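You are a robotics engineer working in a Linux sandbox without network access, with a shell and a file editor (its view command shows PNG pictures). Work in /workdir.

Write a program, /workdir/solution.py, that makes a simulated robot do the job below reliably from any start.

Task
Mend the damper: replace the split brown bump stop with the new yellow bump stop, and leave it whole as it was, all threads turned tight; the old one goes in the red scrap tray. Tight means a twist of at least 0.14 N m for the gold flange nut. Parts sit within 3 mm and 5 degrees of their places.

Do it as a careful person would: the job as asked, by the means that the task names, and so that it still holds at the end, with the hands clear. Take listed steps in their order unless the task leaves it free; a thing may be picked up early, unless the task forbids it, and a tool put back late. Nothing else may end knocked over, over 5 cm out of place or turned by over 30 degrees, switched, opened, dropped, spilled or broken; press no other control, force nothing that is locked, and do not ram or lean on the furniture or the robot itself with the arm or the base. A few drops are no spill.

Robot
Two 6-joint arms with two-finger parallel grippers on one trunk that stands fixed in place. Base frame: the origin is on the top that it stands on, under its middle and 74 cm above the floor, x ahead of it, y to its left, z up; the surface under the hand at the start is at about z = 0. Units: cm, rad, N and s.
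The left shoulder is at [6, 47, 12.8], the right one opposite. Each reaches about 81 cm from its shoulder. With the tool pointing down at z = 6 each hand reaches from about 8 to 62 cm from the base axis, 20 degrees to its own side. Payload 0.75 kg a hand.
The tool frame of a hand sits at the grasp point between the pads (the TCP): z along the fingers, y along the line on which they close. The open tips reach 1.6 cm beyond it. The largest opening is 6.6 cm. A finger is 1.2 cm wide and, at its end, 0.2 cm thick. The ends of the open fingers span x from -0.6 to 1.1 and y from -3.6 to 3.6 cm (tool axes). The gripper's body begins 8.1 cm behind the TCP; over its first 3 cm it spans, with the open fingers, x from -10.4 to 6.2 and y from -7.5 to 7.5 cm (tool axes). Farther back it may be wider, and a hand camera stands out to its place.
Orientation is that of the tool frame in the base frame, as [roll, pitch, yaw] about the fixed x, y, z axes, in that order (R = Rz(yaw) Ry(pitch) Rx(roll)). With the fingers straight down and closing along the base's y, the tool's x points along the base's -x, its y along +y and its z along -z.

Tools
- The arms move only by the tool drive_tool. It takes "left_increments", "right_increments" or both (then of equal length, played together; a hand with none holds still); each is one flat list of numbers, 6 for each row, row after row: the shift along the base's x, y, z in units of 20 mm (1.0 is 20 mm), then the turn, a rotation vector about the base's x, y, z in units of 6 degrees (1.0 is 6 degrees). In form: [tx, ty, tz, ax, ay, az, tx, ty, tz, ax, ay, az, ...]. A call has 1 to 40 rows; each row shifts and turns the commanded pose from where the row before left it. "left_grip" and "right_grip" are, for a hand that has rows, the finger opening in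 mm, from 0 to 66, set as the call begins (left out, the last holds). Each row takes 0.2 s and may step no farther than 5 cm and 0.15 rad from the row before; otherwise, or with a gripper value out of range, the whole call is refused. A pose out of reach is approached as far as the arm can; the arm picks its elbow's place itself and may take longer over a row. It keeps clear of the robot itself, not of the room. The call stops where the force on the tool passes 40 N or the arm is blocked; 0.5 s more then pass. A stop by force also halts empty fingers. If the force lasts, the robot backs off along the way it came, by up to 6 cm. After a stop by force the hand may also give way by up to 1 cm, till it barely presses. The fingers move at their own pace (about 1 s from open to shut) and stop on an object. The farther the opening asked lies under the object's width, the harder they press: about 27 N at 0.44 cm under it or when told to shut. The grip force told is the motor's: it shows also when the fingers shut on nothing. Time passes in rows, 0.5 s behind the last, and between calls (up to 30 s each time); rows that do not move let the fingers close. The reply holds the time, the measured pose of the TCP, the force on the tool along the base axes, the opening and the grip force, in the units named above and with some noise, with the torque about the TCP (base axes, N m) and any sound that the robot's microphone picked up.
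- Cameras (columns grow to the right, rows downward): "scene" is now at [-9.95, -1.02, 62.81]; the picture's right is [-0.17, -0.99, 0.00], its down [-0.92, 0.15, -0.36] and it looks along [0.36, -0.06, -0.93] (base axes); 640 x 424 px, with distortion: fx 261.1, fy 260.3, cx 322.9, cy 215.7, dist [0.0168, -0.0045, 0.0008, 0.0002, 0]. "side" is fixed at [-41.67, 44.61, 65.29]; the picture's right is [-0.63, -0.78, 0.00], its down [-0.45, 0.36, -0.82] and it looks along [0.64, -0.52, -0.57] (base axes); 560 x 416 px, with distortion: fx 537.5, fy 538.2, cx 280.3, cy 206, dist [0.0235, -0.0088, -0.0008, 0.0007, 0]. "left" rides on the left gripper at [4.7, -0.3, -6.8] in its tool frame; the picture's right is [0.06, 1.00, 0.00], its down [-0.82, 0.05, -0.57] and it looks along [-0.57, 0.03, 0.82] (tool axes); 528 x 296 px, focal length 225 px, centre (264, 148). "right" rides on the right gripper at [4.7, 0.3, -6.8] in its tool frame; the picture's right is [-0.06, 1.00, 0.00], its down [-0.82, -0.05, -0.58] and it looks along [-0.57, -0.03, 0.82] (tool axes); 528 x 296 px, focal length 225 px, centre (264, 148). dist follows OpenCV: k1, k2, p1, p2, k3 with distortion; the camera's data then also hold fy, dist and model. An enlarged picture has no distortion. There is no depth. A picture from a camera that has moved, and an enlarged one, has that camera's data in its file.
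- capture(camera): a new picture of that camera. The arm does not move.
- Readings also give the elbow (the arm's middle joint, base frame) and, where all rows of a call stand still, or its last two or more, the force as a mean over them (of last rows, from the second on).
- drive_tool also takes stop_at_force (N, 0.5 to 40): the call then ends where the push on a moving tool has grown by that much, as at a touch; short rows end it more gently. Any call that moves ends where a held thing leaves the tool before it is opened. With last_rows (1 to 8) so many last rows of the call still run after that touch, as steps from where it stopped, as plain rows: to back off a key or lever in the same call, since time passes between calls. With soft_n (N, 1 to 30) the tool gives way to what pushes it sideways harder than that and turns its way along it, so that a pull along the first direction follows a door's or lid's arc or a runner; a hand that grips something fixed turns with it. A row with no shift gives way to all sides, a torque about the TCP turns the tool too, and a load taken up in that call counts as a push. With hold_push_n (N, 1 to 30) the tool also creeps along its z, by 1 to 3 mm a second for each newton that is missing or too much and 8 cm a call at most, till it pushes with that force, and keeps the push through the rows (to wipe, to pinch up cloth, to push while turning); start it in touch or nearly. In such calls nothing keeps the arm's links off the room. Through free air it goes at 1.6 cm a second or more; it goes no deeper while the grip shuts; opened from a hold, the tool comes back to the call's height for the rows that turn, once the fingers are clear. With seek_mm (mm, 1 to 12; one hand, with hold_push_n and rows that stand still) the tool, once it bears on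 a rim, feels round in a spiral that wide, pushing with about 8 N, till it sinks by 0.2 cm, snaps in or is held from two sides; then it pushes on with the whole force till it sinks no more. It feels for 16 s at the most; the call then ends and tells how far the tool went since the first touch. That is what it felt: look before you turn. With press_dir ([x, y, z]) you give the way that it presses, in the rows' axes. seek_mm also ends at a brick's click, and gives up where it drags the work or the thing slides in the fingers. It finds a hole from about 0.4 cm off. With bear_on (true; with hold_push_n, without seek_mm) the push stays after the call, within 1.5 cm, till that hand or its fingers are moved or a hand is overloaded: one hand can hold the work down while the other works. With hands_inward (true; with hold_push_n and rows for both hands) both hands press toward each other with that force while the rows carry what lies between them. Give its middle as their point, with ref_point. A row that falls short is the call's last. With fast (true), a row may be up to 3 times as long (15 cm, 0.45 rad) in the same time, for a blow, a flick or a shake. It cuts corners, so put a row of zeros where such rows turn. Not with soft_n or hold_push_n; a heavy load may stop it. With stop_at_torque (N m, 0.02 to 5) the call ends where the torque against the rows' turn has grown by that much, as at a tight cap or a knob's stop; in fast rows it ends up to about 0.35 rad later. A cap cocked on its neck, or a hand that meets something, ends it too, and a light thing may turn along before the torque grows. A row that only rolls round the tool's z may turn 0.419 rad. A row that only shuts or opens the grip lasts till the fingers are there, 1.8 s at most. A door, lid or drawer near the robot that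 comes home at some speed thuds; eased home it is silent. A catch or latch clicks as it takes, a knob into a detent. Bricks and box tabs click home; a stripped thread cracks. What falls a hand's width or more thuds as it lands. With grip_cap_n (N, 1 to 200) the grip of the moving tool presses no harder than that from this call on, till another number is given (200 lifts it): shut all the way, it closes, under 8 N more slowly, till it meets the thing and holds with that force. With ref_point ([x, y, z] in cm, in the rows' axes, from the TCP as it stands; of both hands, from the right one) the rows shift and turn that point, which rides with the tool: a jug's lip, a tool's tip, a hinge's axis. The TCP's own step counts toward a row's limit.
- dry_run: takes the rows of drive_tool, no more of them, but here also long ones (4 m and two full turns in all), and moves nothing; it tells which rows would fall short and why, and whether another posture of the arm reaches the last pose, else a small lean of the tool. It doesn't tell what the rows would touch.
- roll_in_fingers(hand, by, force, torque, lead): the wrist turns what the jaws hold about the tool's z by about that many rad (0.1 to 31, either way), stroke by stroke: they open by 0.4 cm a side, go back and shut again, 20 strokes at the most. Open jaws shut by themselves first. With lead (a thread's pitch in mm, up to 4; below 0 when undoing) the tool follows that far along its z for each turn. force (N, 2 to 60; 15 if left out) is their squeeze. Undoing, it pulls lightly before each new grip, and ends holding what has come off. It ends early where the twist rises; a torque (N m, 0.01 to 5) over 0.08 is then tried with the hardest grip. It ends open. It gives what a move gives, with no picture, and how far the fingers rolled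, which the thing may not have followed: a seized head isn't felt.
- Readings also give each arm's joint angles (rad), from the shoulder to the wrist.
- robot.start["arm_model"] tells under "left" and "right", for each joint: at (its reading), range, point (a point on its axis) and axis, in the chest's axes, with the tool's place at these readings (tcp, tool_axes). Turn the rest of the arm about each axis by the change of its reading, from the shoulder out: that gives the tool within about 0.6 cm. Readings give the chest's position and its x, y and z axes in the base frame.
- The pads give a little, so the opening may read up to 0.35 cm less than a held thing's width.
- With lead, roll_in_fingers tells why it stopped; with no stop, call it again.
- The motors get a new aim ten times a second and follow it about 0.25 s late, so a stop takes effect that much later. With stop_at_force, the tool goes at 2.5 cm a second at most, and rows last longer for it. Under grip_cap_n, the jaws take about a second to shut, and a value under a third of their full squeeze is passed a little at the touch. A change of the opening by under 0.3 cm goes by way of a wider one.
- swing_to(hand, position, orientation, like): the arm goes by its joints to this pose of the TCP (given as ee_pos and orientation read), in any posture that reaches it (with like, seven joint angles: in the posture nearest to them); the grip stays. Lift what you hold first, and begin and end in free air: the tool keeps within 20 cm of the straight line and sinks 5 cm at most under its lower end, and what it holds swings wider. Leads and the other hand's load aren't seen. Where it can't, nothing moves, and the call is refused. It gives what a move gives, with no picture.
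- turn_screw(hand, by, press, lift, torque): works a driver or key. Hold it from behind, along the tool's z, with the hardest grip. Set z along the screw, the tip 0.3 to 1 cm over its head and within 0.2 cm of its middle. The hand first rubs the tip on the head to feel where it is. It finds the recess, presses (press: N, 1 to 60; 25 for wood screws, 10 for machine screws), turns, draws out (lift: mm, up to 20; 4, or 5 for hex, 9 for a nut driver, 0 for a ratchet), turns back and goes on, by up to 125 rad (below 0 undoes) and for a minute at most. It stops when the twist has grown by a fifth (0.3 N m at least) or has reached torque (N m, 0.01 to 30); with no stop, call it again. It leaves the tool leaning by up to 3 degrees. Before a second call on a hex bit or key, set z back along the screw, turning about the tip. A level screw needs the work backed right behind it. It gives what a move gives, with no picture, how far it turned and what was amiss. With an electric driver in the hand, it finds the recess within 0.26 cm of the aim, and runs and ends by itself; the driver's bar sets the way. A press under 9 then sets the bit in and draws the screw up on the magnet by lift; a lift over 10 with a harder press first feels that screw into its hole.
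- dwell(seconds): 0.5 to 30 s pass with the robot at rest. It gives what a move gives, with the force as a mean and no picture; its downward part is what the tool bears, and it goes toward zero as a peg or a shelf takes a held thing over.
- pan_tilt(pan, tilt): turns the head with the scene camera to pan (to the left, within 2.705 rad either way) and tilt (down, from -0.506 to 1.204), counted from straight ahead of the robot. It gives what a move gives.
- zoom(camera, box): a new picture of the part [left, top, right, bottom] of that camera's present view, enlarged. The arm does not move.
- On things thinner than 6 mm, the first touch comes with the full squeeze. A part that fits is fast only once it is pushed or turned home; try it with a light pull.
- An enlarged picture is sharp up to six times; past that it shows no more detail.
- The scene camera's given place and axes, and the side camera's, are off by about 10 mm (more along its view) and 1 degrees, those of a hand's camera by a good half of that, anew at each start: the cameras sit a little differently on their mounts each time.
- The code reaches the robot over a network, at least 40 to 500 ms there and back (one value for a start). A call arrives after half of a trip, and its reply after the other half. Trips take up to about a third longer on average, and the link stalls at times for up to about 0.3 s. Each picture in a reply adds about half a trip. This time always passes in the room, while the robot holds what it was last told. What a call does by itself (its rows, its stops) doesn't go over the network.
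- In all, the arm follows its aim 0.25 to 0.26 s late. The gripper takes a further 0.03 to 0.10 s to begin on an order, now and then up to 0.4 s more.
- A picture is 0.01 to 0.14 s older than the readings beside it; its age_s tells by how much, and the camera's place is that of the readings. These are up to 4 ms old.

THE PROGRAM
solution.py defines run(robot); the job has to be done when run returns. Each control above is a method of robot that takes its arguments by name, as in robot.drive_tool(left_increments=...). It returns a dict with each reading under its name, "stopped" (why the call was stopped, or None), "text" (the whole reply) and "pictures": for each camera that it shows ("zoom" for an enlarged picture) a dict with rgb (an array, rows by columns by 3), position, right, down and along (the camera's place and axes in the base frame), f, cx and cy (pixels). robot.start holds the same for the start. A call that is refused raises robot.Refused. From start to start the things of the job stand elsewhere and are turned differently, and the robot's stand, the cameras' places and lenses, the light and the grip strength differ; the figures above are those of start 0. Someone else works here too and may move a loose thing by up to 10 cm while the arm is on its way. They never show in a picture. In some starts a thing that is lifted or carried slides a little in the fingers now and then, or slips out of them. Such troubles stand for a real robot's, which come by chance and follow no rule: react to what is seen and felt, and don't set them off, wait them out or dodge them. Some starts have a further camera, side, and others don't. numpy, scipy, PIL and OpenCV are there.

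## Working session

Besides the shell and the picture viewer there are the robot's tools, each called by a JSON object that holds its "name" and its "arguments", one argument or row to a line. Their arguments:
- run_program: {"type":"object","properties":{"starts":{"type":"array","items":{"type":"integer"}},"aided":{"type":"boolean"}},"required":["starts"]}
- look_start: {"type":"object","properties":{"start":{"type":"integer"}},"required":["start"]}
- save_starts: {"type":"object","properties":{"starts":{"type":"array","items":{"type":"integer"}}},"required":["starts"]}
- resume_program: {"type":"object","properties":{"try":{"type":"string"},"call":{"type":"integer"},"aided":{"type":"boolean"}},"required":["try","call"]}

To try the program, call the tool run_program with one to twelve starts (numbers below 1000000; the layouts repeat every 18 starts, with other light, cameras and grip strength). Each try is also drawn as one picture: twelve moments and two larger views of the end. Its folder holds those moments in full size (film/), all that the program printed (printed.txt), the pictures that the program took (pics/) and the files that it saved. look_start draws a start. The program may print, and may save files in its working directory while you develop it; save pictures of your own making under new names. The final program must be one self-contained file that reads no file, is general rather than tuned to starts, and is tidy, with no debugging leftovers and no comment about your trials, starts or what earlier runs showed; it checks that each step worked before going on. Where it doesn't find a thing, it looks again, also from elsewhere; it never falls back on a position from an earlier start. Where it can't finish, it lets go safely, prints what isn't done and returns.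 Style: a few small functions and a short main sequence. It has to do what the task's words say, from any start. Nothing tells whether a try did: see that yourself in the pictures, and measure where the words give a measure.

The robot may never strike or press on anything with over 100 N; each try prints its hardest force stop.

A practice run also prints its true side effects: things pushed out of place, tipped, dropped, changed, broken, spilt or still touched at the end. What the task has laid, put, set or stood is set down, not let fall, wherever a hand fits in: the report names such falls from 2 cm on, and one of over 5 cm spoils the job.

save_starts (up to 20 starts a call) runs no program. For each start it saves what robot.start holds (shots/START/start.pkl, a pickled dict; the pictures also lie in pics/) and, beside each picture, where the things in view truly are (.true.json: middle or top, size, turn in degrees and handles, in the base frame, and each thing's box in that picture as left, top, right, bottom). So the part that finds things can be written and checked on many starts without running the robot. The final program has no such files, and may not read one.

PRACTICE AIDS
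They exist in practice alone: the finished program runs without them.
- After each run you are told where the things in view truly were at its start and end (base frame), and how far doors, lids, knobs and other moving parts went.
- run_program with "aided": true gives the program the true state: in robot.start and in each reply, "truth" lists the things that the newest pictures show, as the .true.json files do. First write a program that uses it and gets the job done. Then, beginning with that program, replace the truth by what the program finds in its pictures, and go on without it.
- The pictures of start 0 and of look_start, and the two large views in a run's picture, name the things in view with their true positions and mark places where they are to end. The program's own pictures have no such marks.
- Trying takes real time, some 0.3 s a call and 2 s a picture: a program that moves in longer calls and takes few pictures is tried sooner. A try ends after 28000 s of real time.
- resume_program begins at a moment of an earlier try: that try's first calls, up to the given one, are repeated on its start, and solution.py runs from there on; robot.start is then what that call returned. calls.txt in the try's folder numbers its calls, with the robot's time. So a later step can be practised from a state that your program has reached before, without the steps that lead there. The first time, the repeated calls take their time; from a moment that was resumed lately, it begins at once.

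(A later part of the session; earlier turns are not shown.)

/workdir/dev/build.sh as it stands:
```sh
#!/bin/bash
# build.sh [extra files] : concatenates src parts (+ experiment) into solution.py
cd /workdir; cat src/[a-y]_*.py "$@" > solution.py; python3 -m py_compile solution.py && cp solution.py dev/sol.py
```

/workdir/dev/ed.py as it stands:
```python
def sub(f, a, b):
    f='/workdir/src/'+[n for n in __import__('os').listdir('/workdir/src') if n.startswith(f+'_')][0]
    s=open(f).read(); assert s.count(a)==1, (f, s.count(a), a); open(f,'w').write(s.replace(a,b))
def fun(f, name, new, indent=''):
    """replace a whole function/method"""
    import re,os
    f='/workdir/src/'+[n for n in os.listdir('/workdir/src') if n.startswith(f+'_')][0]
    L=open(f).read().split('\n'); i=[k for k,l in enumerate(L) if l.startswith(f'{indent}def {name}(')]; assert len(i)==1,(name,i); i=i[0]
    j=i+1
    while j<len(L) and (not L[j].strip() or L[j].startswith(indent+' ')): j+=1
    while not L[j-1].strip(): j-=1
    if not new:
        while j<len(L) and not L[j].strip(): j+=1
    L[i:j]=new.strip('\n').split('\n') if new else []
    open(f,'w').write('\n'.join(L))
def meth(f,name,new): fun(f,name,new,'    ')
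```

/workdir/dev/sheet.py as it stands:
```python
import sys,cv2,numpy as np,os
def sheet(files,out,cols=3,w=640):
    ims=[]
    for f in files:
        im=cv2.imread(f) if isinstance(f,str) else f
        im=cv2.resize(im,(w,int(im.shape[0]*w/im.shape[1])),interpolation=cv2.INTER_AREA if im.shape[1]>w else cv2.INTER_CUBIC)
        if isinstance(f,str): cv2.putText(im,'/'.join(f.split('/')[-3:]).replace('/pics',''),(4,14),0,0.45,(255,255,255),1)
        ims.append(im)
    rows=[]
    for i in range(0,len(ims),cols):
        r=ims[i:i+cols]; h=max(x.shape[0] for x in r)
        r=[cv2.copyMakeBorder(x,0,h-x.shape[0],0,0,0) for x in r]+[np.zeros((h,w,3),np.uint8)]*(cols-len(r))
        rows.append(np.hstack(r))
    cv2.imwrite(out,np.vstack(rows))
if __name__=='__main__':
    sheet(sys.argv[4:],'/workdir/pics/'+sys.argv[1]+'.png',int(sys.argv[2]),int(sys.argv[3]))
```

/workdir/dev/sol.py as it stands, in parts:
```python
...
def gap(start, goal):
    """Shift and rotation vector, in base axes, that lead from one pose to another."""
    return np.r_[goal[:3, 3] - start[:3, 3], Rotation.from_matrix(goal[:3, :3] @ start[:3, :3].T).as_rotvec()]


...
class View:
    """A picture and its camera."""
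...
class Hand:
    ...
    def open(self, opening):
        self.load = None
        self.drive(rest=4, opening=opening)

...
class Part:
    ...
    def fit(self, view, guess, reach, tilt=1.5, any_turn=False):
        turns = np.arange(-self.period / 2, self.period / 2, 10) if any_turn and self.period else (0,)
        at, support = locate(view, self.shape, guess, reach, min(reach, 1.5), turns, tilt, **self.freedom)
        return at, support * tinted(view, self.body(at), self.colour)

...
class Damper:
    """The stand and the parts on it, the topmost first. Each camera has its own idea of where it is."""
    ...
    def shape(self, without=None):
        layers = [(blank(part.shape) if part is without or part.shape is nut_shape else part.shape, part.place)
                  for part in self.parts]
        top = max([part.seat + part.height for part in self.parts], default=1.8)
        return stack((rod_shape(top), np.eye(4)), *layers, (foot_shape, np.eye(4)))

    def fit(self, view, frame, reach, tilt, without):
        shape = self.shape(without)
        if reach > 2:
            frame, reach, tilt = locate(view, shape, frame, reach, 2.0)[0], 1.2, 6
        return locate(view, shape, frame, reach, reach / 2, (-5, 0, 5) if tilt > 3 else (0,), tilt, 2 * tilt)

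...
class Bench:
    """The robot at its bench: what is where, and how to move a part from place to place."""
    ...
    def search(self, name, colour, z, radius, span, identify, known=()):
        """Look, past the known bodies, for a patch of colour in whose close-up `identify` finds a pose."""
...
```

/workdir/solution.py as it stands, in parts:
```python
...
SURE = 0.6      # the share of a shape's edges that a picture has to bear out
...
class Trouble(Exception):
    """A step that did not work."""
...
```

View /workdir/runs/041_start103/fit_091.jpg

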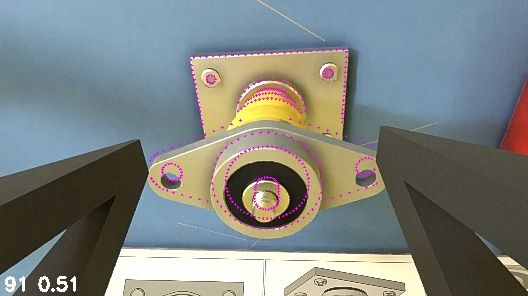

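```bash
cd /workdir && dev/build.sh >/dev/null && cat > dev/t41.py <<'EOF'
import sys, pickle, glob, time
sys.path.insert(0,'dev')
from sol import *
np.set_printoptions(precision=2, suppress=True, linewidth=200)
class R: pass
def parts():
    class H: 
        def __init__(s,*a): pass
    import sol
    h, hd = sol.Hand, sol.Head
    sol.Hand = sol.Head = H
    b = Bench(None)
    sol.Hand, sol.Head = h, hd
    return {p.name:p for p in (b.old,b.new,b.mount,b.nut)}
def load(f):
    d = pickle.load(open(f,'rb'))
    v = View.__new__(View)
    v.rgb = cv2.imdecode(d['png'],1); v.size=np.array(v.rgb.shape[1::-1])
    v.hidden = np.unpackbits(d['hidden'])[:v.rgb.shape[0]*v.rgb.shape[1]].reshape(v.rgb.shape[:2])>0
    v.camera=d['camera']; v.eye=v.camera[:3,3]; v.focal=d['focal']; v.middle=d['middle']
    v.tone=np.sqrt(v.rgb.astype(np.float32)/max(np.percentile(v.rgb,90),1.0)).astype(np.float32)
    return d,v
if __name__=='__main__':
  P=parts()
  for f in sorted(glob.glob('runs/0[34]*_start*/fit_*.pkl')):
    d=pickle.load(open(f,'rb'))
    if d['name']!='<lambda>' or d['s']>=0.7 or len(d['a'])<5 or d['a'][0]>2 or d['k']<6: continue
    d,v=load(f)
    ps=[]
    for n,pl in d['parts']:
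        P[n].place=pl; ps.append(P[n])
    D=Damper(ps); w=P.get(d['without'])
    t=time.time()
    fr,s=D.fit(v,d['guess'],d['a'][0],6,w)
    g=gap(d['guess'],fr); g0=gap(d['guess'],d['at'])
    print(f,[p.name for p in ps],d['without'],d['a'][0],d['a'][3],round(d['s'],2),'->',round(s,2),np.r_[g0[:3],np.degrees(g0[3:])],np.r_[g[:3],np.degrees(g[3:])],round(time.time()-t,1))
EOF
timeout 550 python3 dev/t41.py
```

```text
runs/041_start103/fit_091.pkl ['mount', 'yellow stop'] None 1.8 1.5 0.51 -> 0.95 [ 0.2   0.26 -0.22  0.96  1.   -0.22] [ 0.01  0.29  0.15  1.59  4.14 -0.42] 0.3
runs/041_start103/fit_094.pkl ['mount', 'yellow stop'] None 1.8 1.5 0.52 -> 0.94 [ 0.15  0.26  0.05  0.81 -0.05 -0.46] [0.03 0.27 0.07 1.53 4.07 0.25] 0.3
runs/041_start103/fit_097.pkl ['mount', 'yellow stop'] None 1.8 1.5 0.52 -> 0.93 [ 0.12  0.28  0.09  0.98  0.53 -0.64] [0.02 0.29 0.1  1.51 4.1  0.29] 0.3
```

```bash
cd /workdir; sed -n 135,197p runs/041_start103/trace.txt | cut -c1-200
```

```text
[183 280s] > approach right yellow stop
[184 283s]    choose_grasp right yellow stop  [ 20.77 -22.57   4.91   1.19  -1.4    0.03] 2
[187 286s]    fit54 stop_ 0.97 [ 21.58 -23.36   0.18] h0 s2
[187 286s]    survey right yellow stop   [ 21.58 -23.36   0.18] h0 s2 {}
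[187 286s]    choose_grasp right yellow stop  [ 21.43 -23.49   4.87   1.56  -1.84   0.05] 2
[189 288s]    fit55 stop_ 1.00 [-0.03 -0.1  -0.01 -0.52  0.01 -0.02]
[191 289s]    fit56 stop_ 1.00 [-0.17 -0.05 -0.02 -0.26  0.14 -0.01]
[193 291s]    fit57 stop_ 0.97 [-0.17  0.02 -0.07  0.   -0.11 -0.  ]
[195 294s]    close_on yellow stop  4.37 25.2 [ 0.08  0.08 -4.58  0.27 -0.03 -0.3 ]
[195 294s] > put_on right yellow stop
[198 299s]    fit58 stop_ 0.81 [-0.    0.01  0.07  0.73 -0.75  0.  ]
[198 299s]    check_load  True [ 0.08  0.09 -4.51  0.98 -0.79 -0.3 ]
[199 299s]    fit59 <lamb 0.99 [ 0.32  0.14 -0.04 -0.19 -1.18 -0.46]
[202 302s]    fit60 stop_ 0.84 [-0.   -0.04 -0.11  0.04 -0.    0.  ]
[202 302s]    check_load  True [ 0.07  0.05 -4.62  1.02 -0.79 -0.3 ]
[203 302s]    fit61 <lamb 0.98 [-0.14 -0.03 -0.04  0.02  0.11  0.19]
[209 308s]    fit62 stop_ 0.81 [-0.    0.03  0.08 -0.02 -0.12 -0.  ]
[209 308s]    check_load  True [ 0.07  0.08 -4.54  0.99 -0.92 -0.3 ]
[210 308s]    fit63 <lamb 0.98 [ 0.01  0.01  0.02  0.05  0.06 -0.  ]
[211 311s]    press     1.57 z 15.11 [-0.3  0.8  0.3] [ 0.03  0.19 10.58  1.08 -0.25 -0.02]
[212 311s]    fit64 <lamb 0.98 [-0.07 -0.07  0.01  0.02  0.03  0.1 ]
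[213 314s]    press     2.39 z 12.72 [-0.7  1.1  0.6] [-0.13 -0.04  8.19  0.21 -0.05 -0.  ]
[214 314s]    fit65 <lamb 0.99 [-0.1  -0.01 -0.01  0.02  0.02  0.09]
[215 316s]    press     0.07 z 12.65 [-1.  -0.3  5.3] [-0.02  0.01  8.12  0.46 -0.08 -0.21]
[216 316s]    fit66 stop_ 0.85 [-0.03 -0.   -0.03  0.21 -0.21  0.  ]
[216 316s]    check_load  True [ 0.04  0.08 -4.56  1.19 -1.13 -0.3 ]
[217 326s]    press    5.74 z 6.91 [-0.6  1.3  2.1] [-0.19 -0.12  2.35  0.49 -0.35 -0.09]
[218 326s]    fit67 <lamb 0.97 [-0.27 -0.12  0.04 -0.02  0.19  0.29]
[219 328s]    press     0.47 z 6.44 [ 0.8 -1.4  9.7] [-0.01 -0.03  1.83  0.2  -0.15 -0.5 ]
[220 328s]    fit68 <lamb 0.99 [-0.02 -0.02 -0.02 -0.    0.18  0.08]
[221 331s]    press     0.0 z 6.44 [-0.6 -0.5  9. ] [-0.01 -0.01  1.85  0.3   0.07 -0.7 ]
[222 331s]    fit69 <lamb 0.99 [0.02 0.01 0.01 0.02 0.16 0.06]
[228 340s]    fit70 <lamb 0.84 [ 0.31  0.38  0.13  0.26 -0.13 -0.54]
[229 340s]    fit71 <lamb 0.91 [ 0.01 -0.   -0.05 -0.05 -0.07  0.01]
[229 340s]    fit72 stop_ 0.90 [-0.   -0.05  0.21 -0.01  0.01  0.  ]
[229 340s]    inspect right yellow stop 1.8 -0.8
[229 340s] > refit mount
[229 340s] > fetch right mount
[229 340s]    choose_grasp right mount  [ 11.38 -24.37   2.76   1.81  -1.87  -0.3 ] 9
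[229 340s]    choose_grasp left mount  [ 11.39 -23.72   2.55 -28.64 -31.28 -87.27] 2169
[229 340s] > approach right mount
[230 343s]    choose_grasp right mount  [ 11.38 -24.37   2.76   1.81  -1.87  -0.3 ] 9
[233 347s]    fit73 mount 1.00 [ 11.64 -24.2    0.18] h-1 s3
[233 347s]    survey right mount   [ 11.64 -24.2    0.18] h-1 s3 {}
[233 347s]    choose_grasp right mount  [ 11.55 -24.28   2.78   1.87  -2.04  -0.63] 9
[235 349s]    fit74 mount 0.99 [-0.04 -0.03 -0.03  0.03 -0.08  0.17]
[237 350s]    fit75 mount 1.00 [-0.19 -0.08 -0.03  0.    0.03  0.26]
[239 352s]    fit76 mount 0.99 [-0.15 -0.07 -0.04 -0.04  0.15  0.24]
[241 355s]    close_on mount  4.75 25.1 [-0.05  0.12 -2.44  0.29 -0.04 -0.09]
[241 355s] > put_on right mount
[244 360s]    fit77 mount 0.92 [-0.04 -0.09  0.03 -0.05  0.27  0.09]
[244 360s]    check_load  True [-0.09  0.03 -2.4   0.25  0.24 -0.01]
[245 360s]    fit78 <lamb 0.93 [ 0.17 -0.15 -0.01 -0.51 -1.4  -0.16]
[253 368s]    fit79 mount 0.92 [-0.05 -0.07 -0.04 -0.07  0.13 -0.06]
[253 368s]    check_load  True [-0.14 -0.03 -2.43  0.18  0.37 -0.06]
[254 368s]    fit80 <lamb 0.86 [-0.15 -0.04 -0.   -0.42 -0.56  0.12]
[256 370s]    fit81 mount 0.92 [ 0.04  0.06  0.04  0.09 -0.03  0.03]
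[256 370s]    check_load  True [-0.1   0.02 -2.39  0.27  0.33 -0.04]
[257 370s]    fit82 <lamb 0.89 [ 0.02  0.05  0.03 -0.18 -0.57  0.04]
[258 373s]    press     0.88 z 13.93 [-1.5 -1.1  9.7] [ 0.01  0.38 11.44  1.92 -0.49 -0.33]
[259 373s]    fit83 <lamb 0.82 [-0.08  0.01  0.01 -0.1  -0.15  0.08]
[260 376s]    press     0.06 z 13.87 [-0.5 -1.4  7.2] [ 0.06 -0.02 11.37  0.27 -0.28 -0.1 ]
[261 376s]    fit84 mount 0.93 [-0.05 -0.04 -0.02 -0.37 -0.1  -0.06]
```

```bash
cd /workdir && python3 dev/sheet.py a 2 1200 runs/041_start103/fit_070.jpg runs/041_start103/fit_071.jpg runs/041_start103/fit_078.jpg runs/041_start103/fit_080.jpg runs/041_start103/fit_082.jpg runs/041_start103/fit_089.jpg
```

```text
(no output)
```

View /workdir/pics/a.png

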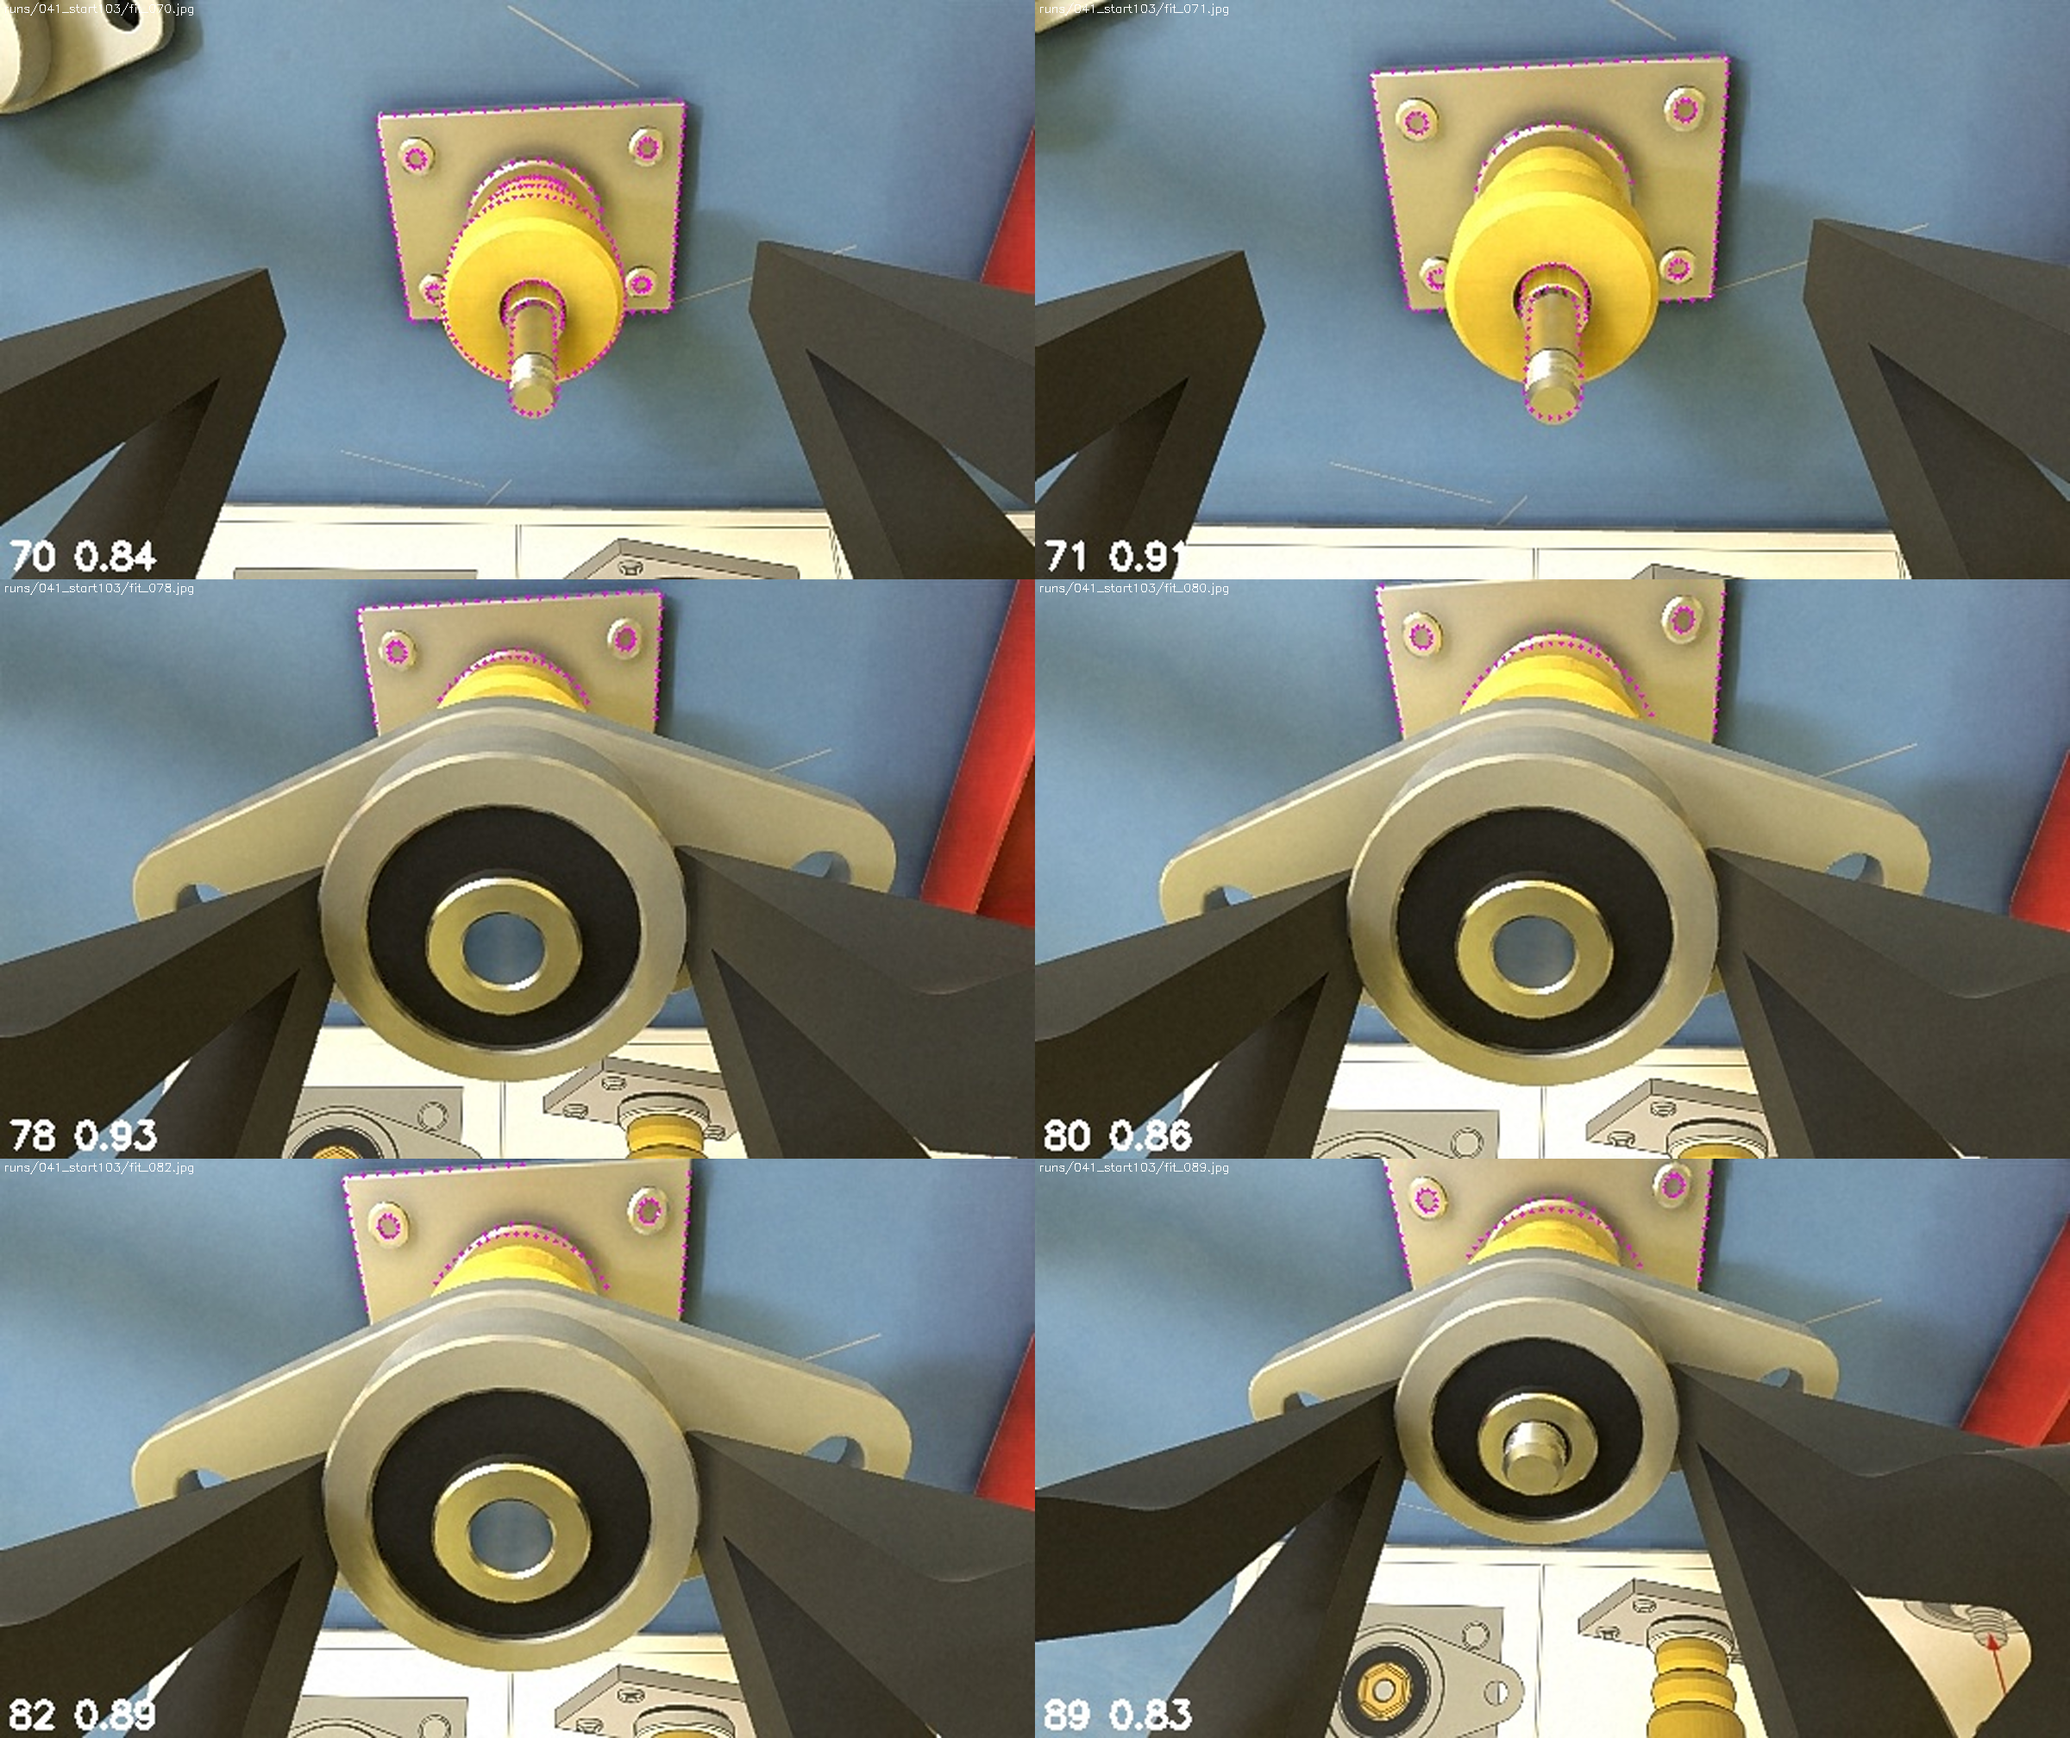

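```bash
cd /workdir && cat > dev/t42.py <<'EOF'
import glob,re,numpy as np
np.set_printoptions(precision=2, suppress=True, linewidth=200)
rows=[]
for f in sorted(glob.glob('runs/03[1249]_start*/trace.txt')+glob.glob('runs/041_start*/trace.txt')):
    L=open(f).read().split('\n')
    for i,l in enumerate(L):
        if '> put_on right mount' in l:
            fits=[];pre=None;seeks=0;last=None;ok=True
            for m in L[i+1:]:
                if 'TROUBLE' in m or '>' in m.split(']')[1][:3] if ']' in m else True: ok=False;break
                if 'inspect' in m: break
                if '<lamb' in m:
                    v=np.array(re.search(r'<lamb [\d.]+ \[(.*)\]',m).group(1).split(),float); fits.append(v)
                if ' press ' in m:
                    if pre is None: pre=len(fits)
                    last=len(fits)+1; off=np.array(re.findall(r'\[([^\[\]]*)\]',m)[-1].split(),float)
                if 'check_load' in m and pre is not None: seeks+=1
            if ok and last:
                fits=np.array(fits); a=fits[:pre,3:5].sum(0); b=fits[pre:last,3:5].sum(0); c=fits[last:,3:5].sum(0)
                rows.append(np.r_[a,b,c,off[:2],seeks]); print(f[5:18],a,b,c,off[:3],seeks)
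rows=np.array(rows); print(rows.mean(0),rows.std(0)); print(np.corrcoef(rows[:,1],rows[:,5])[0,1],np.corrcoef(rows[:,0],rows[:,4])[0,1])
EOF
python3 dev/t42.py
```

```text
031_start36/t [-0.06  0.36] [-0.02 -0.04] [0.06 0.46] [ 0.11 -0.13  8.08] 1
031_start37/t [-0.63 -0.  ] [-0.02  0.4 ] [ 0.64 -0.34] [-0.05 -0.    8.12] 0
031_start38/t [0.13 0.06] [ 0.   -0.12] [-0.17  0.56] [ 0.05 -0.01  8.13] 0
031_start39/t [0.11 0.05] [-0.02  0.01] [-0.04  0.54] [ 0.14 -0.    8.15] 1
031_start40/t [0.11 0.35] [-0.06 -0.07] [-0.01  0.45] [ 0.04 -0.01  8.15] 0
031_start41/t [0.03 0.41] [-0.05 -0.04] [0.09 0.34] [0.03 0.01 8.13] 0
031_start48/t [-0.14  0.  ] [-0.08 -0.45] [0.4  1.18] [ 0.09 -0.05  8.05] 0
031_start49/t [-0.15 -0.24] [-0.04 -0.11] [0.18 0.35] [ 0.02 -0.06  8.16] 0
031_start50/t [0.16 0.19] [-0.04  0.29] [-0.1  -0.41] [-0.04  0.06  8.07] 0
031_start51/t [-0.2  -0.02] [-0.22 -0.29] [0.41 1.02] [ 0.14 -0.06  8.12] 0
031_start52/t [-0.47  0.73] [-0.06  0.05] [ 0.61 -0.09] [-0.04 -0.09  8.21] 0
031_start53/t [-0.02  0.44] [-0.02 -0.23] [0.07 0.14] [-0.07 -0.    8.14] 0
032_start54/t [0.18 0.5 ] [-0.05 -0.3 ] [-0.07  0.53] [0.02 0.04 8.12] 0
032_start55/t [0.31 0.23] [-0.15 -0.45] [-0.14  0.9 ] [0.07 0.04 8.13] 0
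032_start56/t [0.03 0.33] [ 0.02 -0.39] [-0.08  0.67] [ 0.08 -0.04  8.04] 0
032_start57/t [-0.1   0.42] [-0.01 -0.12] [0.23 0.28] [-0.   -0.03  8.19] 0
032_start58/t [0.26 0.51] [-0.15 -0.3 ] [0.04 0.6 ] [ 0.08 -0.05  8.06] 0
032_start59/t [-0.25  0.19] [ 0.03 -0.16] [0.13 0.49] [ 0.03 -0.01  8.17] 0
032_start60/t [ 0.2  -0.16] [-0.14 -0.11] [-0.08  0.43] [0.05 0.05 8.13] 0
032_start61/t [0.4  0.26] [-0.02  0.17] [-0.31  0.3 ] [0.05 0.09 8.02] 0
032_start62/t [0.37 0.61] [-0.06 -0.18] [-0.26  0.22] [-0.01  0.03  8.09] 0
032_start63/t [0.37 0.29] [-0.07 -0.43] [-0.39  1.08] [ 0.1  -0.01  8.09] 0
032_start64/t [-0.17  0.06] [-0.07 -0.45] [0.4  1.11] [ 0.04 -0.05  8.09] 0
032_start65/t [0.61 0.46] [-0.17 -0.5 ] [-0.4   0.86] [ 0.07 -0.03  8.09] 0
034_start78/t [-0.22  0.5 ] [ 0.   -0.35] [0.23 0.31] [-0.03  0.03  8.13] 0
034_start79/t [0.18 0.19] [-0.09 -0.12] [0.03 0.58] [ 0.05 -0.    8.18] 0
034_start80/t [-0.03  0.34] [-0.12 -0.37] [0.06 0.73] [ 0.11 -0.    8.05] 0
034_start81/t [0.27 0.2 ] [-0.05 -0.27] [-0.17  0.86] [ 0.04 -0.03  8.12] 0
034_start83/t [-0.04  0.55] [-0.03 -0.34] [0.19 0.57] [ 0.03 -0.06  8.15] 0
034_start84/t [0.11 0.28] [ 0.01 -0.3 ] [-0.11  0.65] [ 0.11 -0.02  8.07] 0
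034_start86/t [-0.09  0.5 ] [-0.09  0.25] [ 0.06 -0.38] [0.01 0.06 8.05] 0
034_start87/t [0.36 0.31] [0.09 0.49] [-0.35  0.  ] [0.01 0.03 8.05] 0
034_start88/t [-0.01  0.25] [0.07 0.15] [0.01 0.27] [ 0.15 -0.01  8.12] 1
034_start89/t [-0.47  0.41] [ 0.03 -0.1 ] [0.32 0.04] [-0.05 -0.03  8.21] 0
039_start82/t [0.21 0.02] [-0.25 -0.35] [0.01 0.96] [ 0.09 -0.03  8.04] 0
039_start90/t [-0.09  0.41] [ 0.07 -0.25] [-0.13  0.71] [-0.03 -0.    8.65] 1
039_start91/t [ 0.13 -0.31] [ 0.05 -0.25] [-0.2   1.19] [0.16 0.03 8.1 ] 0
039_start92/t [ 0.05 -0.22] [-0.02 -0.14] [-0.14  1.18] [ 0.37 -0.02  8.13] 1
039_start93/t [0.29 0.54] [-0.05 -0.38] [-0.21  0.62] [0.06 0.02 8.08] 0
039_start94/t [0.2 0.2] [ 0.02 -0.22] [-0.21  0.56] [ 0.04 -0.01  8.15] 0
039_start95/t [-0.05 -0.07] [ 0.02 -0.16] [0.06 1.05] [ 0.05 -0.02  8.02] 0
039_start96/t [0.24 0.82] [-0.18 -0.19] [-0.12 -0.12] [-0.01 -0.02  8.08] 0
039_start97/t [0.06 0.8 ] [-0.09 -0.14] [0.12 0.01] [0.05 0.02 8.14] 0
039_start98/t [0.52 0.34] [-0.06 -0.16] [-0.34  0.43] [ 0.08 -0.02  8.03] 0
039_start99/t [0.09 0.11] [-0.04 -0.25] [-0.18  0.9 ] [ 0.06 -0.04  8.02] 0
041_start100/ [0.48 0.34] [-0.03  0.07] [-0.33  0.37] [ 0.04 -0.    8.08] 0
041_start101/ [0.32 0.5 ] [-0.02 -0.33] [-0.41  0.6 ] [-0.    0.    8.18] 0
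041_start102/ [0.25 0.39] [0.03 0.48] [-0.26 -0.09] [-0.06  0.    8.15] 0
041_start104/ [-0.14  0.52] [-0.1  -0.09] [0.25 0.05] [-0.   -0.01  8.15] 0
041_start105/ [-0.05 -0.38] [0.02 0.04] [0.05 0.85] [ 0.13 -0.15  8.22] 1
041_start106/ [0.3  0.24] [-0.06  0.02] [-0.22  0.41] [0.04 0.01 8.15] 0
041_start107/ [-0.05 -0.15] [-0.04 -0.11] [-0.02  0.71] [ 0.09 -0.04  8.14] 0
041_start108/ [-0.11  0.34] [ 0.02 -0.03] [0.23 0.41] [ 0.11 -0.16  8.16] 1
041_start109/ [-0.05  0.3 ] [-0.12 -0.3 ] [0.11 0.55] [0.06 0.05 8.11] 0
041_start110/ [0.3  0.53] [ 0.04 -0.22] [-0.38  0.47] [0.01 0.03 8.1 ] 0
041_start111/ [-0.09 -0.17] [0.07 0.06] [-0.03  1.  ] [0.14 0.02 8.12] 0
[ 0.07  0.26 -0.04 -0.14 -0.02  0.5   0.05 -0.01  0.12] [0.24 0.27 0.07 0.23 0.24 0.4  0.07 0.05 0.33]
-0.5226601204731318 -0.8952996541178997
```

```bash
cd /workdir && python3 - <<'EOF'
import sys
sys.path.insert(0,'dev')
from ed import sub
sub('f','''            frame, support = self.fit(view, self.frames[hand], reach, tilt, without)
        if support < SURE:
            raise Trouble(f"the {hand.side} hand does not see the damper")''','''            frame, support = self.fit(view, self.frames[hand], reach, tilt, without)
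        if support < SURE and not hand.load:    # looks past a load tell the tilt poorly: seek it anew
            frame, support = self.fit(view, self.frames[hand], reach, 6, without)
        if support < SURE:
            raise Trouble(f"the {hand.side} hand does not see the damper")''')
EOF
dev/build.sh; grep -ciE "trace|truth|pickle|imwrite" solution.py; awk 'length>120' solution.py; wc -l solution.py; python3 -m pyflakes solution.py 2>&1 | head; python3 -c "import ast;ast.parse(open('solution.py').read())"; cp -r src dev/src_v8; cp solution.py dev/plain_v8.py
```

```text
0
1304 solution.py
python3.13: No module named pyflakes
```

{"name": "run_program", "arguments": {
  "starts": [112,113,114,115,116,117,118,119,120,121,122,123]
}}

```text
start 112: the program ran to its end; ended at 654 s after 430 calls; force stops 0; side effects: none; picture: runs/042_start112/film.png
truly, at the start (base frame, cm): yellow bump stop middle [0.1, -13.2, 2.8], turned -63.0 degrees; top mount middle [18.0, -10.0, 9.2], turned -90.0 degrees; gold flange nut middle [18.0, -10.0, 10.9], turned -90.0 degrees; split brown bump stop middle [18.0, -10.0, 4.6], turned -90.0 degrees; scrap top [19.5, 14.0, 0.4], turned -90.0 degrees; carton of spacers middle [50.5, 42.0, 2.1], turned -83.0 degrees; carton of gaiters middle [59.0, 44.0, 1.5], turned -87.0 degrees; carton of bushes middle [59.5, 33.0, 1.8], turned -92.0 degrees; carton of split pins middle [59.0, -52.0, 1.5], turned -94.0 degrees; leaflet middle [52.2, -6.9, 13.3], turned -91.0 degrees; carton of grommets middle [58.0, -63.5, 1.8], turned -85.0 degrees
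truly, at the end (base frame, cm): yellow bump stop middle [18.0, -10.0, 4.6], turned -19.0 degrees; top mount middle [18.0, -10.0, 9.2], turned -91.0 degrees; gold flange nut middle [18.0, -10.0, 10.9], turned 8.0 degrees; split brown bump stop middle [19.2, 14.2, 3.2], turned -44.0 degrees; scrap top [19.6, 13.9, 0.4], turned -90.0 degrees; red scrap tray middle [19.6, 13.9, 1.8], turned -90.0 degrees; leaflet middle [52.2, -6.9, 13.3], turned -91.0 degrees; carton of spacers middle [50.5, 42.0, 2.1], turned -83.0 degrees; carton of bushes middle [59.5, 33.0, 1.8], turned -92.0 degrees

start 113: the program ran to its end; ended at 696 s after 465 calls; force stops 0; side effects: none; picture: runs/042_start113/film.png
truly, at the start (base frame, cm): yellow bump stop middle [23.3, 4.6, 2.8], turned -135.0 degrees; top mount middle [23.0, -5.0, 9.2], turned -90.0 degrees; gold flange nut middle [23.0, -5.0, 10.9], turned -90.0 degrees; split brown bump stop middle [23.0, -5.0, 4.6], turned -90.0 degrees; scrap top [24.5, 19.0, 0.4], turned -90.0 degrees; red scrap tray middle [24.5, 19.0, 1.8], turned -90.0 degrees; leaflet middle [54.3, 5.7, 13.3], turned -73.0 degrees; carton of spacers middle [55.5, 47.0, 2.1], turned -83.0 degrees
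truly, at the end (base frame, cm): yellow bump stop middle [23.0, -5.0, 4.6], turned 160.0 degrees; top mount middle [23.0, -5.0, 9.2], turned -91.0 degrees; gold flange nut middle [23.0, -5.0, 10.9], turned 71.0 degrees; split brown bump stop middle [23.5, 17.7, 3.2], turned -46.0 degrees; scrap top [24.5, 19.0, 0.4], turned -90.0 degrees; red scrap tray middle [24.5, 19.0, 1.8], turned -90.0 degrees; leaflet middle [54.3, 5.7, 13.3], turned -73.0 degrees; carton of spacers middle [55.5, 47.0, 2.1], turned -83.0 degrees
refit: the yellow stop is not where it should be
refit: the mount slipped out of the fingers

start 114: the program ran to its end; ended at 853 s after 480 calls; force stops 0; side effects: none; picture: runs/042_start114/film.png
truly, at the start (base frame, cm): yellow bump stop middle [26.8, -18.0, 2.8], turned -48.0 degrees; top mount middle [23.0, -10.0, 9.2], turned -90.0 degrees; gold flange nut middle [23.0, -10.0, 10.9], turned -90.0 degrees; split brown bump stop middle [23.0, -10.0, 4.6], turned -90.0 degrees; scrap top [24.5, 14.0, 0.4], turned -90.0 degrees; red scrap tray middle [24.5, 14.0, 1.8], turned -90.0 degrees; leaflet middle [49.1, -1.8, 13.3], turned -100.0 degrees
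truly, at the end (base frame, cm): yellow bump stop middle [23.0, -10.0, 4.6], turned 13.0 degrees; top mount middle [7.8, -33.2, 1.2], turned -49.0 degrees; gold flange nut middle [8.8, -16.2, 0.6], turned 150.0 degrees; split brown bump stop middle [24.0, 13.4, 3.2], turned -62.0 degrees; scrap top [24.6, 13.9, 0.4], turned -90.0 degrees; red scrap tray middle [24.6, 13.9, 1.8], turned -90.0 degrees; leaflet middle [49.1, -1.8, 13.3], turned -100.0 degrees; carton of spacers middle [55.5, 42.0, 2.1], turned -83.0 degrees
refit: the mount slipped out of the fingers
refit: the mount slipped out of the fingers
refit: the mount slipped out of the fingers
refit: the mount slipped out of the fingers
refit: the mount is nowhere to be seen
refit: the mount is nowhere to be seen
Not done: refit (mount)
Not done: screw on (nut)

start 115: the program ran to its end; ended at 806 s after 438 calls; force stops 0; side effects: none; picture: runs/042_start115/film.png
truly, at the start (base frame, cm): yellow bump stop middle [8.3, -9.6, 2.8], turned 75.0 degrees; top mount middle [18.0, -5.0, 9.2], turned -90.0 degrees; gold flange nut middle [18.0, -5.0, 10.9], turned -90.0 degrees; split brown bump stop middle [18.0, -5.0, 4.6], turned -90.0 degrees; scrap top [19.5, 19.0, 0.4], turned -90.0 degrees; leaflet middle [46.2, 7.5, 13.3], turned -90.0 degrees; red scrap tray middle [19.5, 19.0, 1.8], turned -90.0 degrees
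truly, at the end (base frame, cm): yellow bump stop middle [18.0, -5.0, 4.6], turned 90.0 degrees; top mount middle [18.0, -5.0, 9.2], turned -91.0 degrees; gold flange nut middle [18.0, -5.0, 10.9], turned 75.0 degrees; split brown bump stop middle [19.6, 19.5, 3.2], turned -92.0 degrees; scrap top [19.6, 18.9, 0.4], turned -90.0 degrees; red scrap tray middle [19.6, 18.9, 1.8], turned -90.0 degrees; leaflet middle [46.2, 7.5, 13.3], turned -90.0 degrees; carton of spacers middle [50.5, 47.0, 2.1], turned -83.0 degrees; carton of bushes middle [59.5, 38.0, 1.8], turned -92.0 degrees
refit: the mount is not where it should be

start 116: the program ran to its end; ended at 681 s after 415 calls; force stops 0; side effects: none; picture: runs/042_start116/film.png
truly, at the start (base frame, cm): yellow bump stop middle [26.0, -14.4, 2.8], turned 147.0 degrees; top mount middle [23.0, -5.0, 9.2], turned -90.0 degrees; gold flange nut middle [23.0, -5.0, 10.9], turned -90.0 degrees; split brown bump stop middle [23.0, -5.0, 4.6], turned -90.0 degrees; scrap top [24.5, 19.0, 0.4], turned -90.0 degrees; leaflet middle [44.7, -2.7, 13.3], turned -93.0 degrees; red scrap tray middle [24.5, 19.0, 1.8], turned -90.0 degrees
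truly, at the end (base frame, cm): yellow bump stop middle [23.0, -5.0, 4.6], turned -132.0 degrees; top mount middle [23.0, -5.0, 9.2], turned -90.0 degrees; gold flange nut middle [23.0, -5.0, 10.9], turned 62.0 degrees; split brown bump stop middle [24.0, 17.6, 3.2], turned -95.0 degrees; scrap top [24.5, 18.9, 0.4], turned -90.0 degrees; red scrap tray middle [24.5, 18.9, 1.8], turned -90.0 degrees; leaflet middle [44.7, -2.7, 13.3], turned -93.0 degrees; carton of spacers middle [55.5, 47.0, 2.1], turned -83.0 degrees

start 117: the program ran to its end; ended at 721 s after 457 calls; force stops 0; side effects: none; picture: runs/042_start117/film.png
truly, at the start (base frame, cm): yellow bump stop middle [23.4, -17.3, 2.8], turned 62.0 degrees; top mount middle [18.0, -10.0, 9.2], turned -90.0 degrees; gold flange nut middle [18.0, -10.0, 10.9], turned -90.0 degrees; split brown bump stop middle [18.0, -10.0, 4.6], turned -90.0 degrees; scrap top [19.5, 14.0, 0.4], turned -90.0 degrees; leaflet middle [47.0, -5.9, 13.3], turned -98.0 degrees; red scrap tray middle [19.5, 14.0, 1.8], turned -90.0 degrees; carton of split pins middle [59.0, -52.0, 1.5], turned -94.0 degrees
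truly, at the end (base frame, cm): yellow bump stop middle [18.0, -10.0, 4.6], turned 73.0 degrees; top mount middle [18.0, -10.0, 9.2], turned -90.0 degrees; gold flange nut middle [18.0, -10.0, 10.9], turned 77.0 degrees; split brown bump stop middle [19.0, 13.1, 3.2], turned -48.0 degrees; scrap top [19.6, 13.9, 0.4], turned -90.0 degrees; red scrap tray middle [19.6, 13.9, 1.8], turned -90.0 degrees; leaflet middle [47.0, -5.9, 13.3], turned -98.0 degrees; carton of spacers middle [50.5, 42.0, 2.1], turned -83.0 degrees; carton of bushes middle [59.5, 33.0, 1.8], turned -92.0 degrees
refit: the mount slipped out of the fingers

start 118: the program ran to its end; ended at 591 s after 429 calls; force stops 0; side effects: none; picture: runs/042_start118/film.png
truly, at the start (base frame, cm): yellow bump stop middle [10.4, -15.0, 2.8], turned 145.0 degrees; top mount middle [23.0, -10.0, 9.2], turned -90.0 degrees; gold flange nut middle [23.0, -10.0, 10.9], turned -90.0 degrees; split brown bump stop middle [23.0, -10.0, 4.6], turned -90.0 degrees; scrap top [24.5, 14.0, 0.4], turned -90.0 degrees; carton of spacers middle [55.5, 42.0, 2.1], turned -83.0 degrees; leaflet middle [48.4, 0.3, 13.3], turned -92.0 degrees; carton of gaiters middle [64.0, 44.0, 1.5], turned -87.0 degrees; carton of bushes middle [64.5, 33.0, 1.8], turned -92.0 degrees; red scrap tray middle [24.5, 14.0, 1.8], turned -90.0 degrees
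truly, at the end (base frame, cm): yellow bump stop middle [23.0, -10.0, 4.6], turned 124.0 degrees; top mount middle [23.0, -10.0, 9.2], turned -90.0 degrees; gold flange nut middle [23.0, -10.0, 10.9], turned -49.0 degrees; split brown bump stop middle [23.9, 13.8, 3.2], turned -43.0 degrees; scrap top [24.5, 14.0, 0.4], turned -90.0 degrees; red scrap tray middle [24.5, 14.0, 1.8], turned -90.0 degrees; leaflet middle [48.4, 0.3, 13.3], turned -92.0 degrees; carton of spacers middle [55.5, 42.0, 2.1], turned -83.0 degrees

start 119: the program ran to its end; ended at 631 s after 479 calls; force stops 0; side effects: none; picture: runs/042_start119/film.png
truly, at the start (base frame, cm): yellow bump stop middle [30.7, -11.2, 2.8], turned 124.0 degrees; top mount middle [23.0, 0.0, 9.2], turned -90.0 degrees; gold flange nut middle [23.0, 0.0, 10.9], turned -90.0 degrees; split brown bump stop middle [23.0, 0.0, 4.6], turned -90.0 degrees; scrap top [24.5, 24.0, 0.4], turned -90.0 degrees; leaflet middle [50.3, -4.2, 13.3], turned -93.0 degrees; red scrap tray middle [24.5, 24.0, 1.8], turned -90.0 degrees
truly, at the end (base frame, cm): yellow bump stop middle [23.0, 0.0, 4.6], turned 123.0 degrees; top mount middle [23.0, 0.0, 9.2], turned -91.0 degrees; gold flange nut middle [23.0, 0.0, 10.9], turned 12.0 degrees; split brown bump stop middle [24.0, 23.5, 3.2], turned -95.0 degrees; scrap top [24.6, 23.9, 0.4], turned -90.0 degrees; red scrap tray middle [24.6, 23.9, 1.8], turned -90.0 degrees; leaflet middle [50.3, -4.2, 13.3], turned -93.0 degrees
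lay_aside: the mount slipped out of the fingers

start 120: the program ran to its end; ended at 701 s after 386 calls; force stops 1, the hardest at 40 N; side effects: none; picture: runs/042_start120/film.png
truly, at the start (base frame, cm): yellow bump stop middle [7.2, -14.2, 2.8], turned 28.0 degrees; top mount middle [23.0, -10.0, 9.2], turned -90.0 degrees; gold flange nut middle [23.0, -10.0, 10.9], turned -90.0 degrees; split brown bump stop middle [23.0, -10.0, 4.6], turned -90.0 degrees; scrap top [24.5, 14.0, 0.4], turned -90.0 degrees; leaflet middle [46.3, -10.7, 13.3], turned -98.0 degrees; carton of spacers middle [55.5, 42.0, 2.1], turned -83.0 degrees; carton of gaiters middle [64.0, 44.0, 1.5], turned -87.0 degrees; carton of bushes middle [64.5, 33.0, 1.8], turned -92.0 degrees; red scrap tray middle [24.5, 14.0, 1.8], turned -90.0 degrees
truly, at the end (base frame, cm): yellow bump stop middle [23.0, -10.0, 4.6], turned -4.0 degrees; top mount middle [23.0, -10.0, 9.2], turned -90.0 degrees; gold flange nut middle [23.0, -10.0, 10.9], turned 128.0 degrees; split brown bump stop middle [23.9, 13.7, 3.2], turned -49.0 degrees; scrap top [24.6, 13.9, 0.4], turned -90.0 degrees; red scrap tray middle [24.6, 13.9, 1.8], turned -90.0 degrees; leaflet middle [46.3, -10.7, 13.3], turned -98.0 degrees; carton of spacers middle [55.5, 42.0, 2.1], turned -83.0 degrees

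start 121: the program ran to its end; ended at 596 s after 404 calls; force stops 0; side effects: none; picture: runs/042_start121/film.png
truly, at the start (base frame, cm): yellow bump stop middle [21.1, -24.4, 2.8], turned 105.0 degrees; top mount middle [18.0, -10.0, 9.2], turned -90.0 degrees; gold flange nut middle [18.0, -10.0, 10.9], turned -90.0 degrees; split brown bump stop middle [18.0, -10.0, 4.6], turned -90.0 degrees; scrap top [19.5, 14.0, 0.4], turned -90.0 degrees; leaflet middle [40.7, -5.1, 13.3], turned -93.0 degrees; carton of spacers middle [50.5, 42.0, 2.1], turned -83.0 degrees; carton of gaiters middle [59.0, 44.0, 1.5], turned -87.0 degrees; carton of bushes middle [59.5, 33.0, 1.8], turned -92.0 degrees
truly, at the end (base frame, cm): yellow bump stop middle [18.0, -10.0, 4.6], turned 111.0 degrees; top mount middle [18.0, -10.0, 9.2], turned -90.0 degrees; gold flange nut middle [18.0, -10.0, 10.9], turned 73.0 degrees; split brown bump stop middle [19.1, 13.6, 3.2], turned -52.0 degrees; scrap top [19.6, 13.9, 0.4], turned -90.0 degrees; red scrap tray middle [19.6, 13.9, 1.8], turned -90.0 degrees; leaflet middle [40.7, -5.1, 13.3], turned -93.0 degrees; carton of spacers middle [50.5, 42.0, 2.1], turned -83.0 degrees; carton of bushes middle [59.5, 33.0, 1.8], turned -92.0 degrees; carton of gaiters middle [59.0, 44.0, 1.5], turned -87.0 degrees
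refit: the yellow stop is not where it should be

start 122: the program ran to its end; ended at 732 s after 537 calls; force stops 0; side effects: none; picture: runs/042_start122/film.png
truly, at the start (base frame, cm): yellow bump stop middle [14.4, -17.4, 2.8], turned 143.0 degrees; top mount middle [13.0, -5.0, 9.2], turned -90.0 degrees; gold flange nut middle [13.0, -5.0, 10.9], turned -90.0 degrees; split brown bump stop middle [13.0, -5.0, 4.6], turned -90.0 degrees; scrap top [14.5, 19.0, 0.4], turned -90.0 degrees; leaflet middle [42.8, 8.1, 13.3], turned -88.0 degrees; red scrap tray middle [14.5, 19.0, 1.8], turned -90.0 degrees; carton of bushes middle [54.5, 38.0, 1.8], turned -92.0 degrees
truly, at the end (base frame, cm): yellow bump stop middle [13.0, -5.0, 4.6], turned 144.0 degrees; top mount middle [13.0, -5.0, 9.2], turned -90.0 degrees; gold flange nut middle [2.0, -39.1, 0.6], turned -89.0 degrees; split brown bump stop middle [13.8, 19.3, 3.2], turned -85.0 degrees; scrap top [14.5, 19.0, 0.4], turned -90.0 degrees; leaflet middle [42.8, 8.1, 13.3], turned -88.0 degrees; red scrap tray middle [14.5, 19.0, 1.8], turned -90.0 degrees; carton of spacers middle [45.5, 47.0, 2.1], turned -83.0 degrees; carton of bushes middle [54.5, 38.0, 1.8], turned -92.0 degrees; carton of split pins middle [54.0, -47.0, 1.5], turned -94.0 degrees; carton of gaiters middle [54.0, 49.0, 1.5], turned -87.0 degrees
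lay_aside: the mount slipped out of the fingers
lay_aside: the mount is not where it should be
screw_on: the nut slipped out of the fingers
screw_on: the nut slipped out of the fingers
screw_on: the nut slipped out of the fingers
screw_on: the nut is nowhere to be seen
screw_on: the nut is nowhere to be seen
screw_on: the nut is nowhere to be seen
Not done: screw on (nut)

start 123: the program ran to its end; ended at 628 s after 445 calls; force stops 0; side effects: none; picture: runs/042_start123/film.png
truly, at the start (base frame, cm): yellow bump stop middle [14.0, -19.7, 2.8], turned 118.0 degrees; top mount middle [18.0, 0.0, 9.2], turned -90.0 degrees; gold flange nut middle [18.0, 0.0, 10.9], turned -90.0 degrees; split brown bump stop middle [18.0, 0.0, 4.6], turned -90.0 degrees; scrap top [19.5, 24.0, 0.4], turned -90.0 degrees; leaflet middle [50.7, 8.4, 13.3], turned -100.0 degrees; red scrap tray middle [19.5, 24.0, 1.8], turned -90.0 degrees
truly, at the end (base frame, cm): yellow bump stop middle [18.0, 0.0, 4.6], turned 115.0 degrees; top mount middle [18.0, 0.0, 9.2], turned -90.0 degrees; gold flange nut middle [18.0, 0.0, 10.9], turned 19.0 degrees; split brown bump stop middle [18.9, 23.7, 3.2], turned -164.0 degrees; scrap top [19.5, 24.0, 0.4], turned -90.0 degrees; red scrap tray middle [19.5, 24.0, 1.8], turned -90.0 degrees; leaflet middle [50.7, 8.4, 13.3], turned -100.0 degrees; carton of spacers middle [50.5, 52.0, 2.1], turned -83.0 degrees; carton of split pins middle [59.0, -42.0, 1.5], turned -94.0 degrees; carton of bushes middle [59.5, 43.0, 1.8], turned -92.0 degrees
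```

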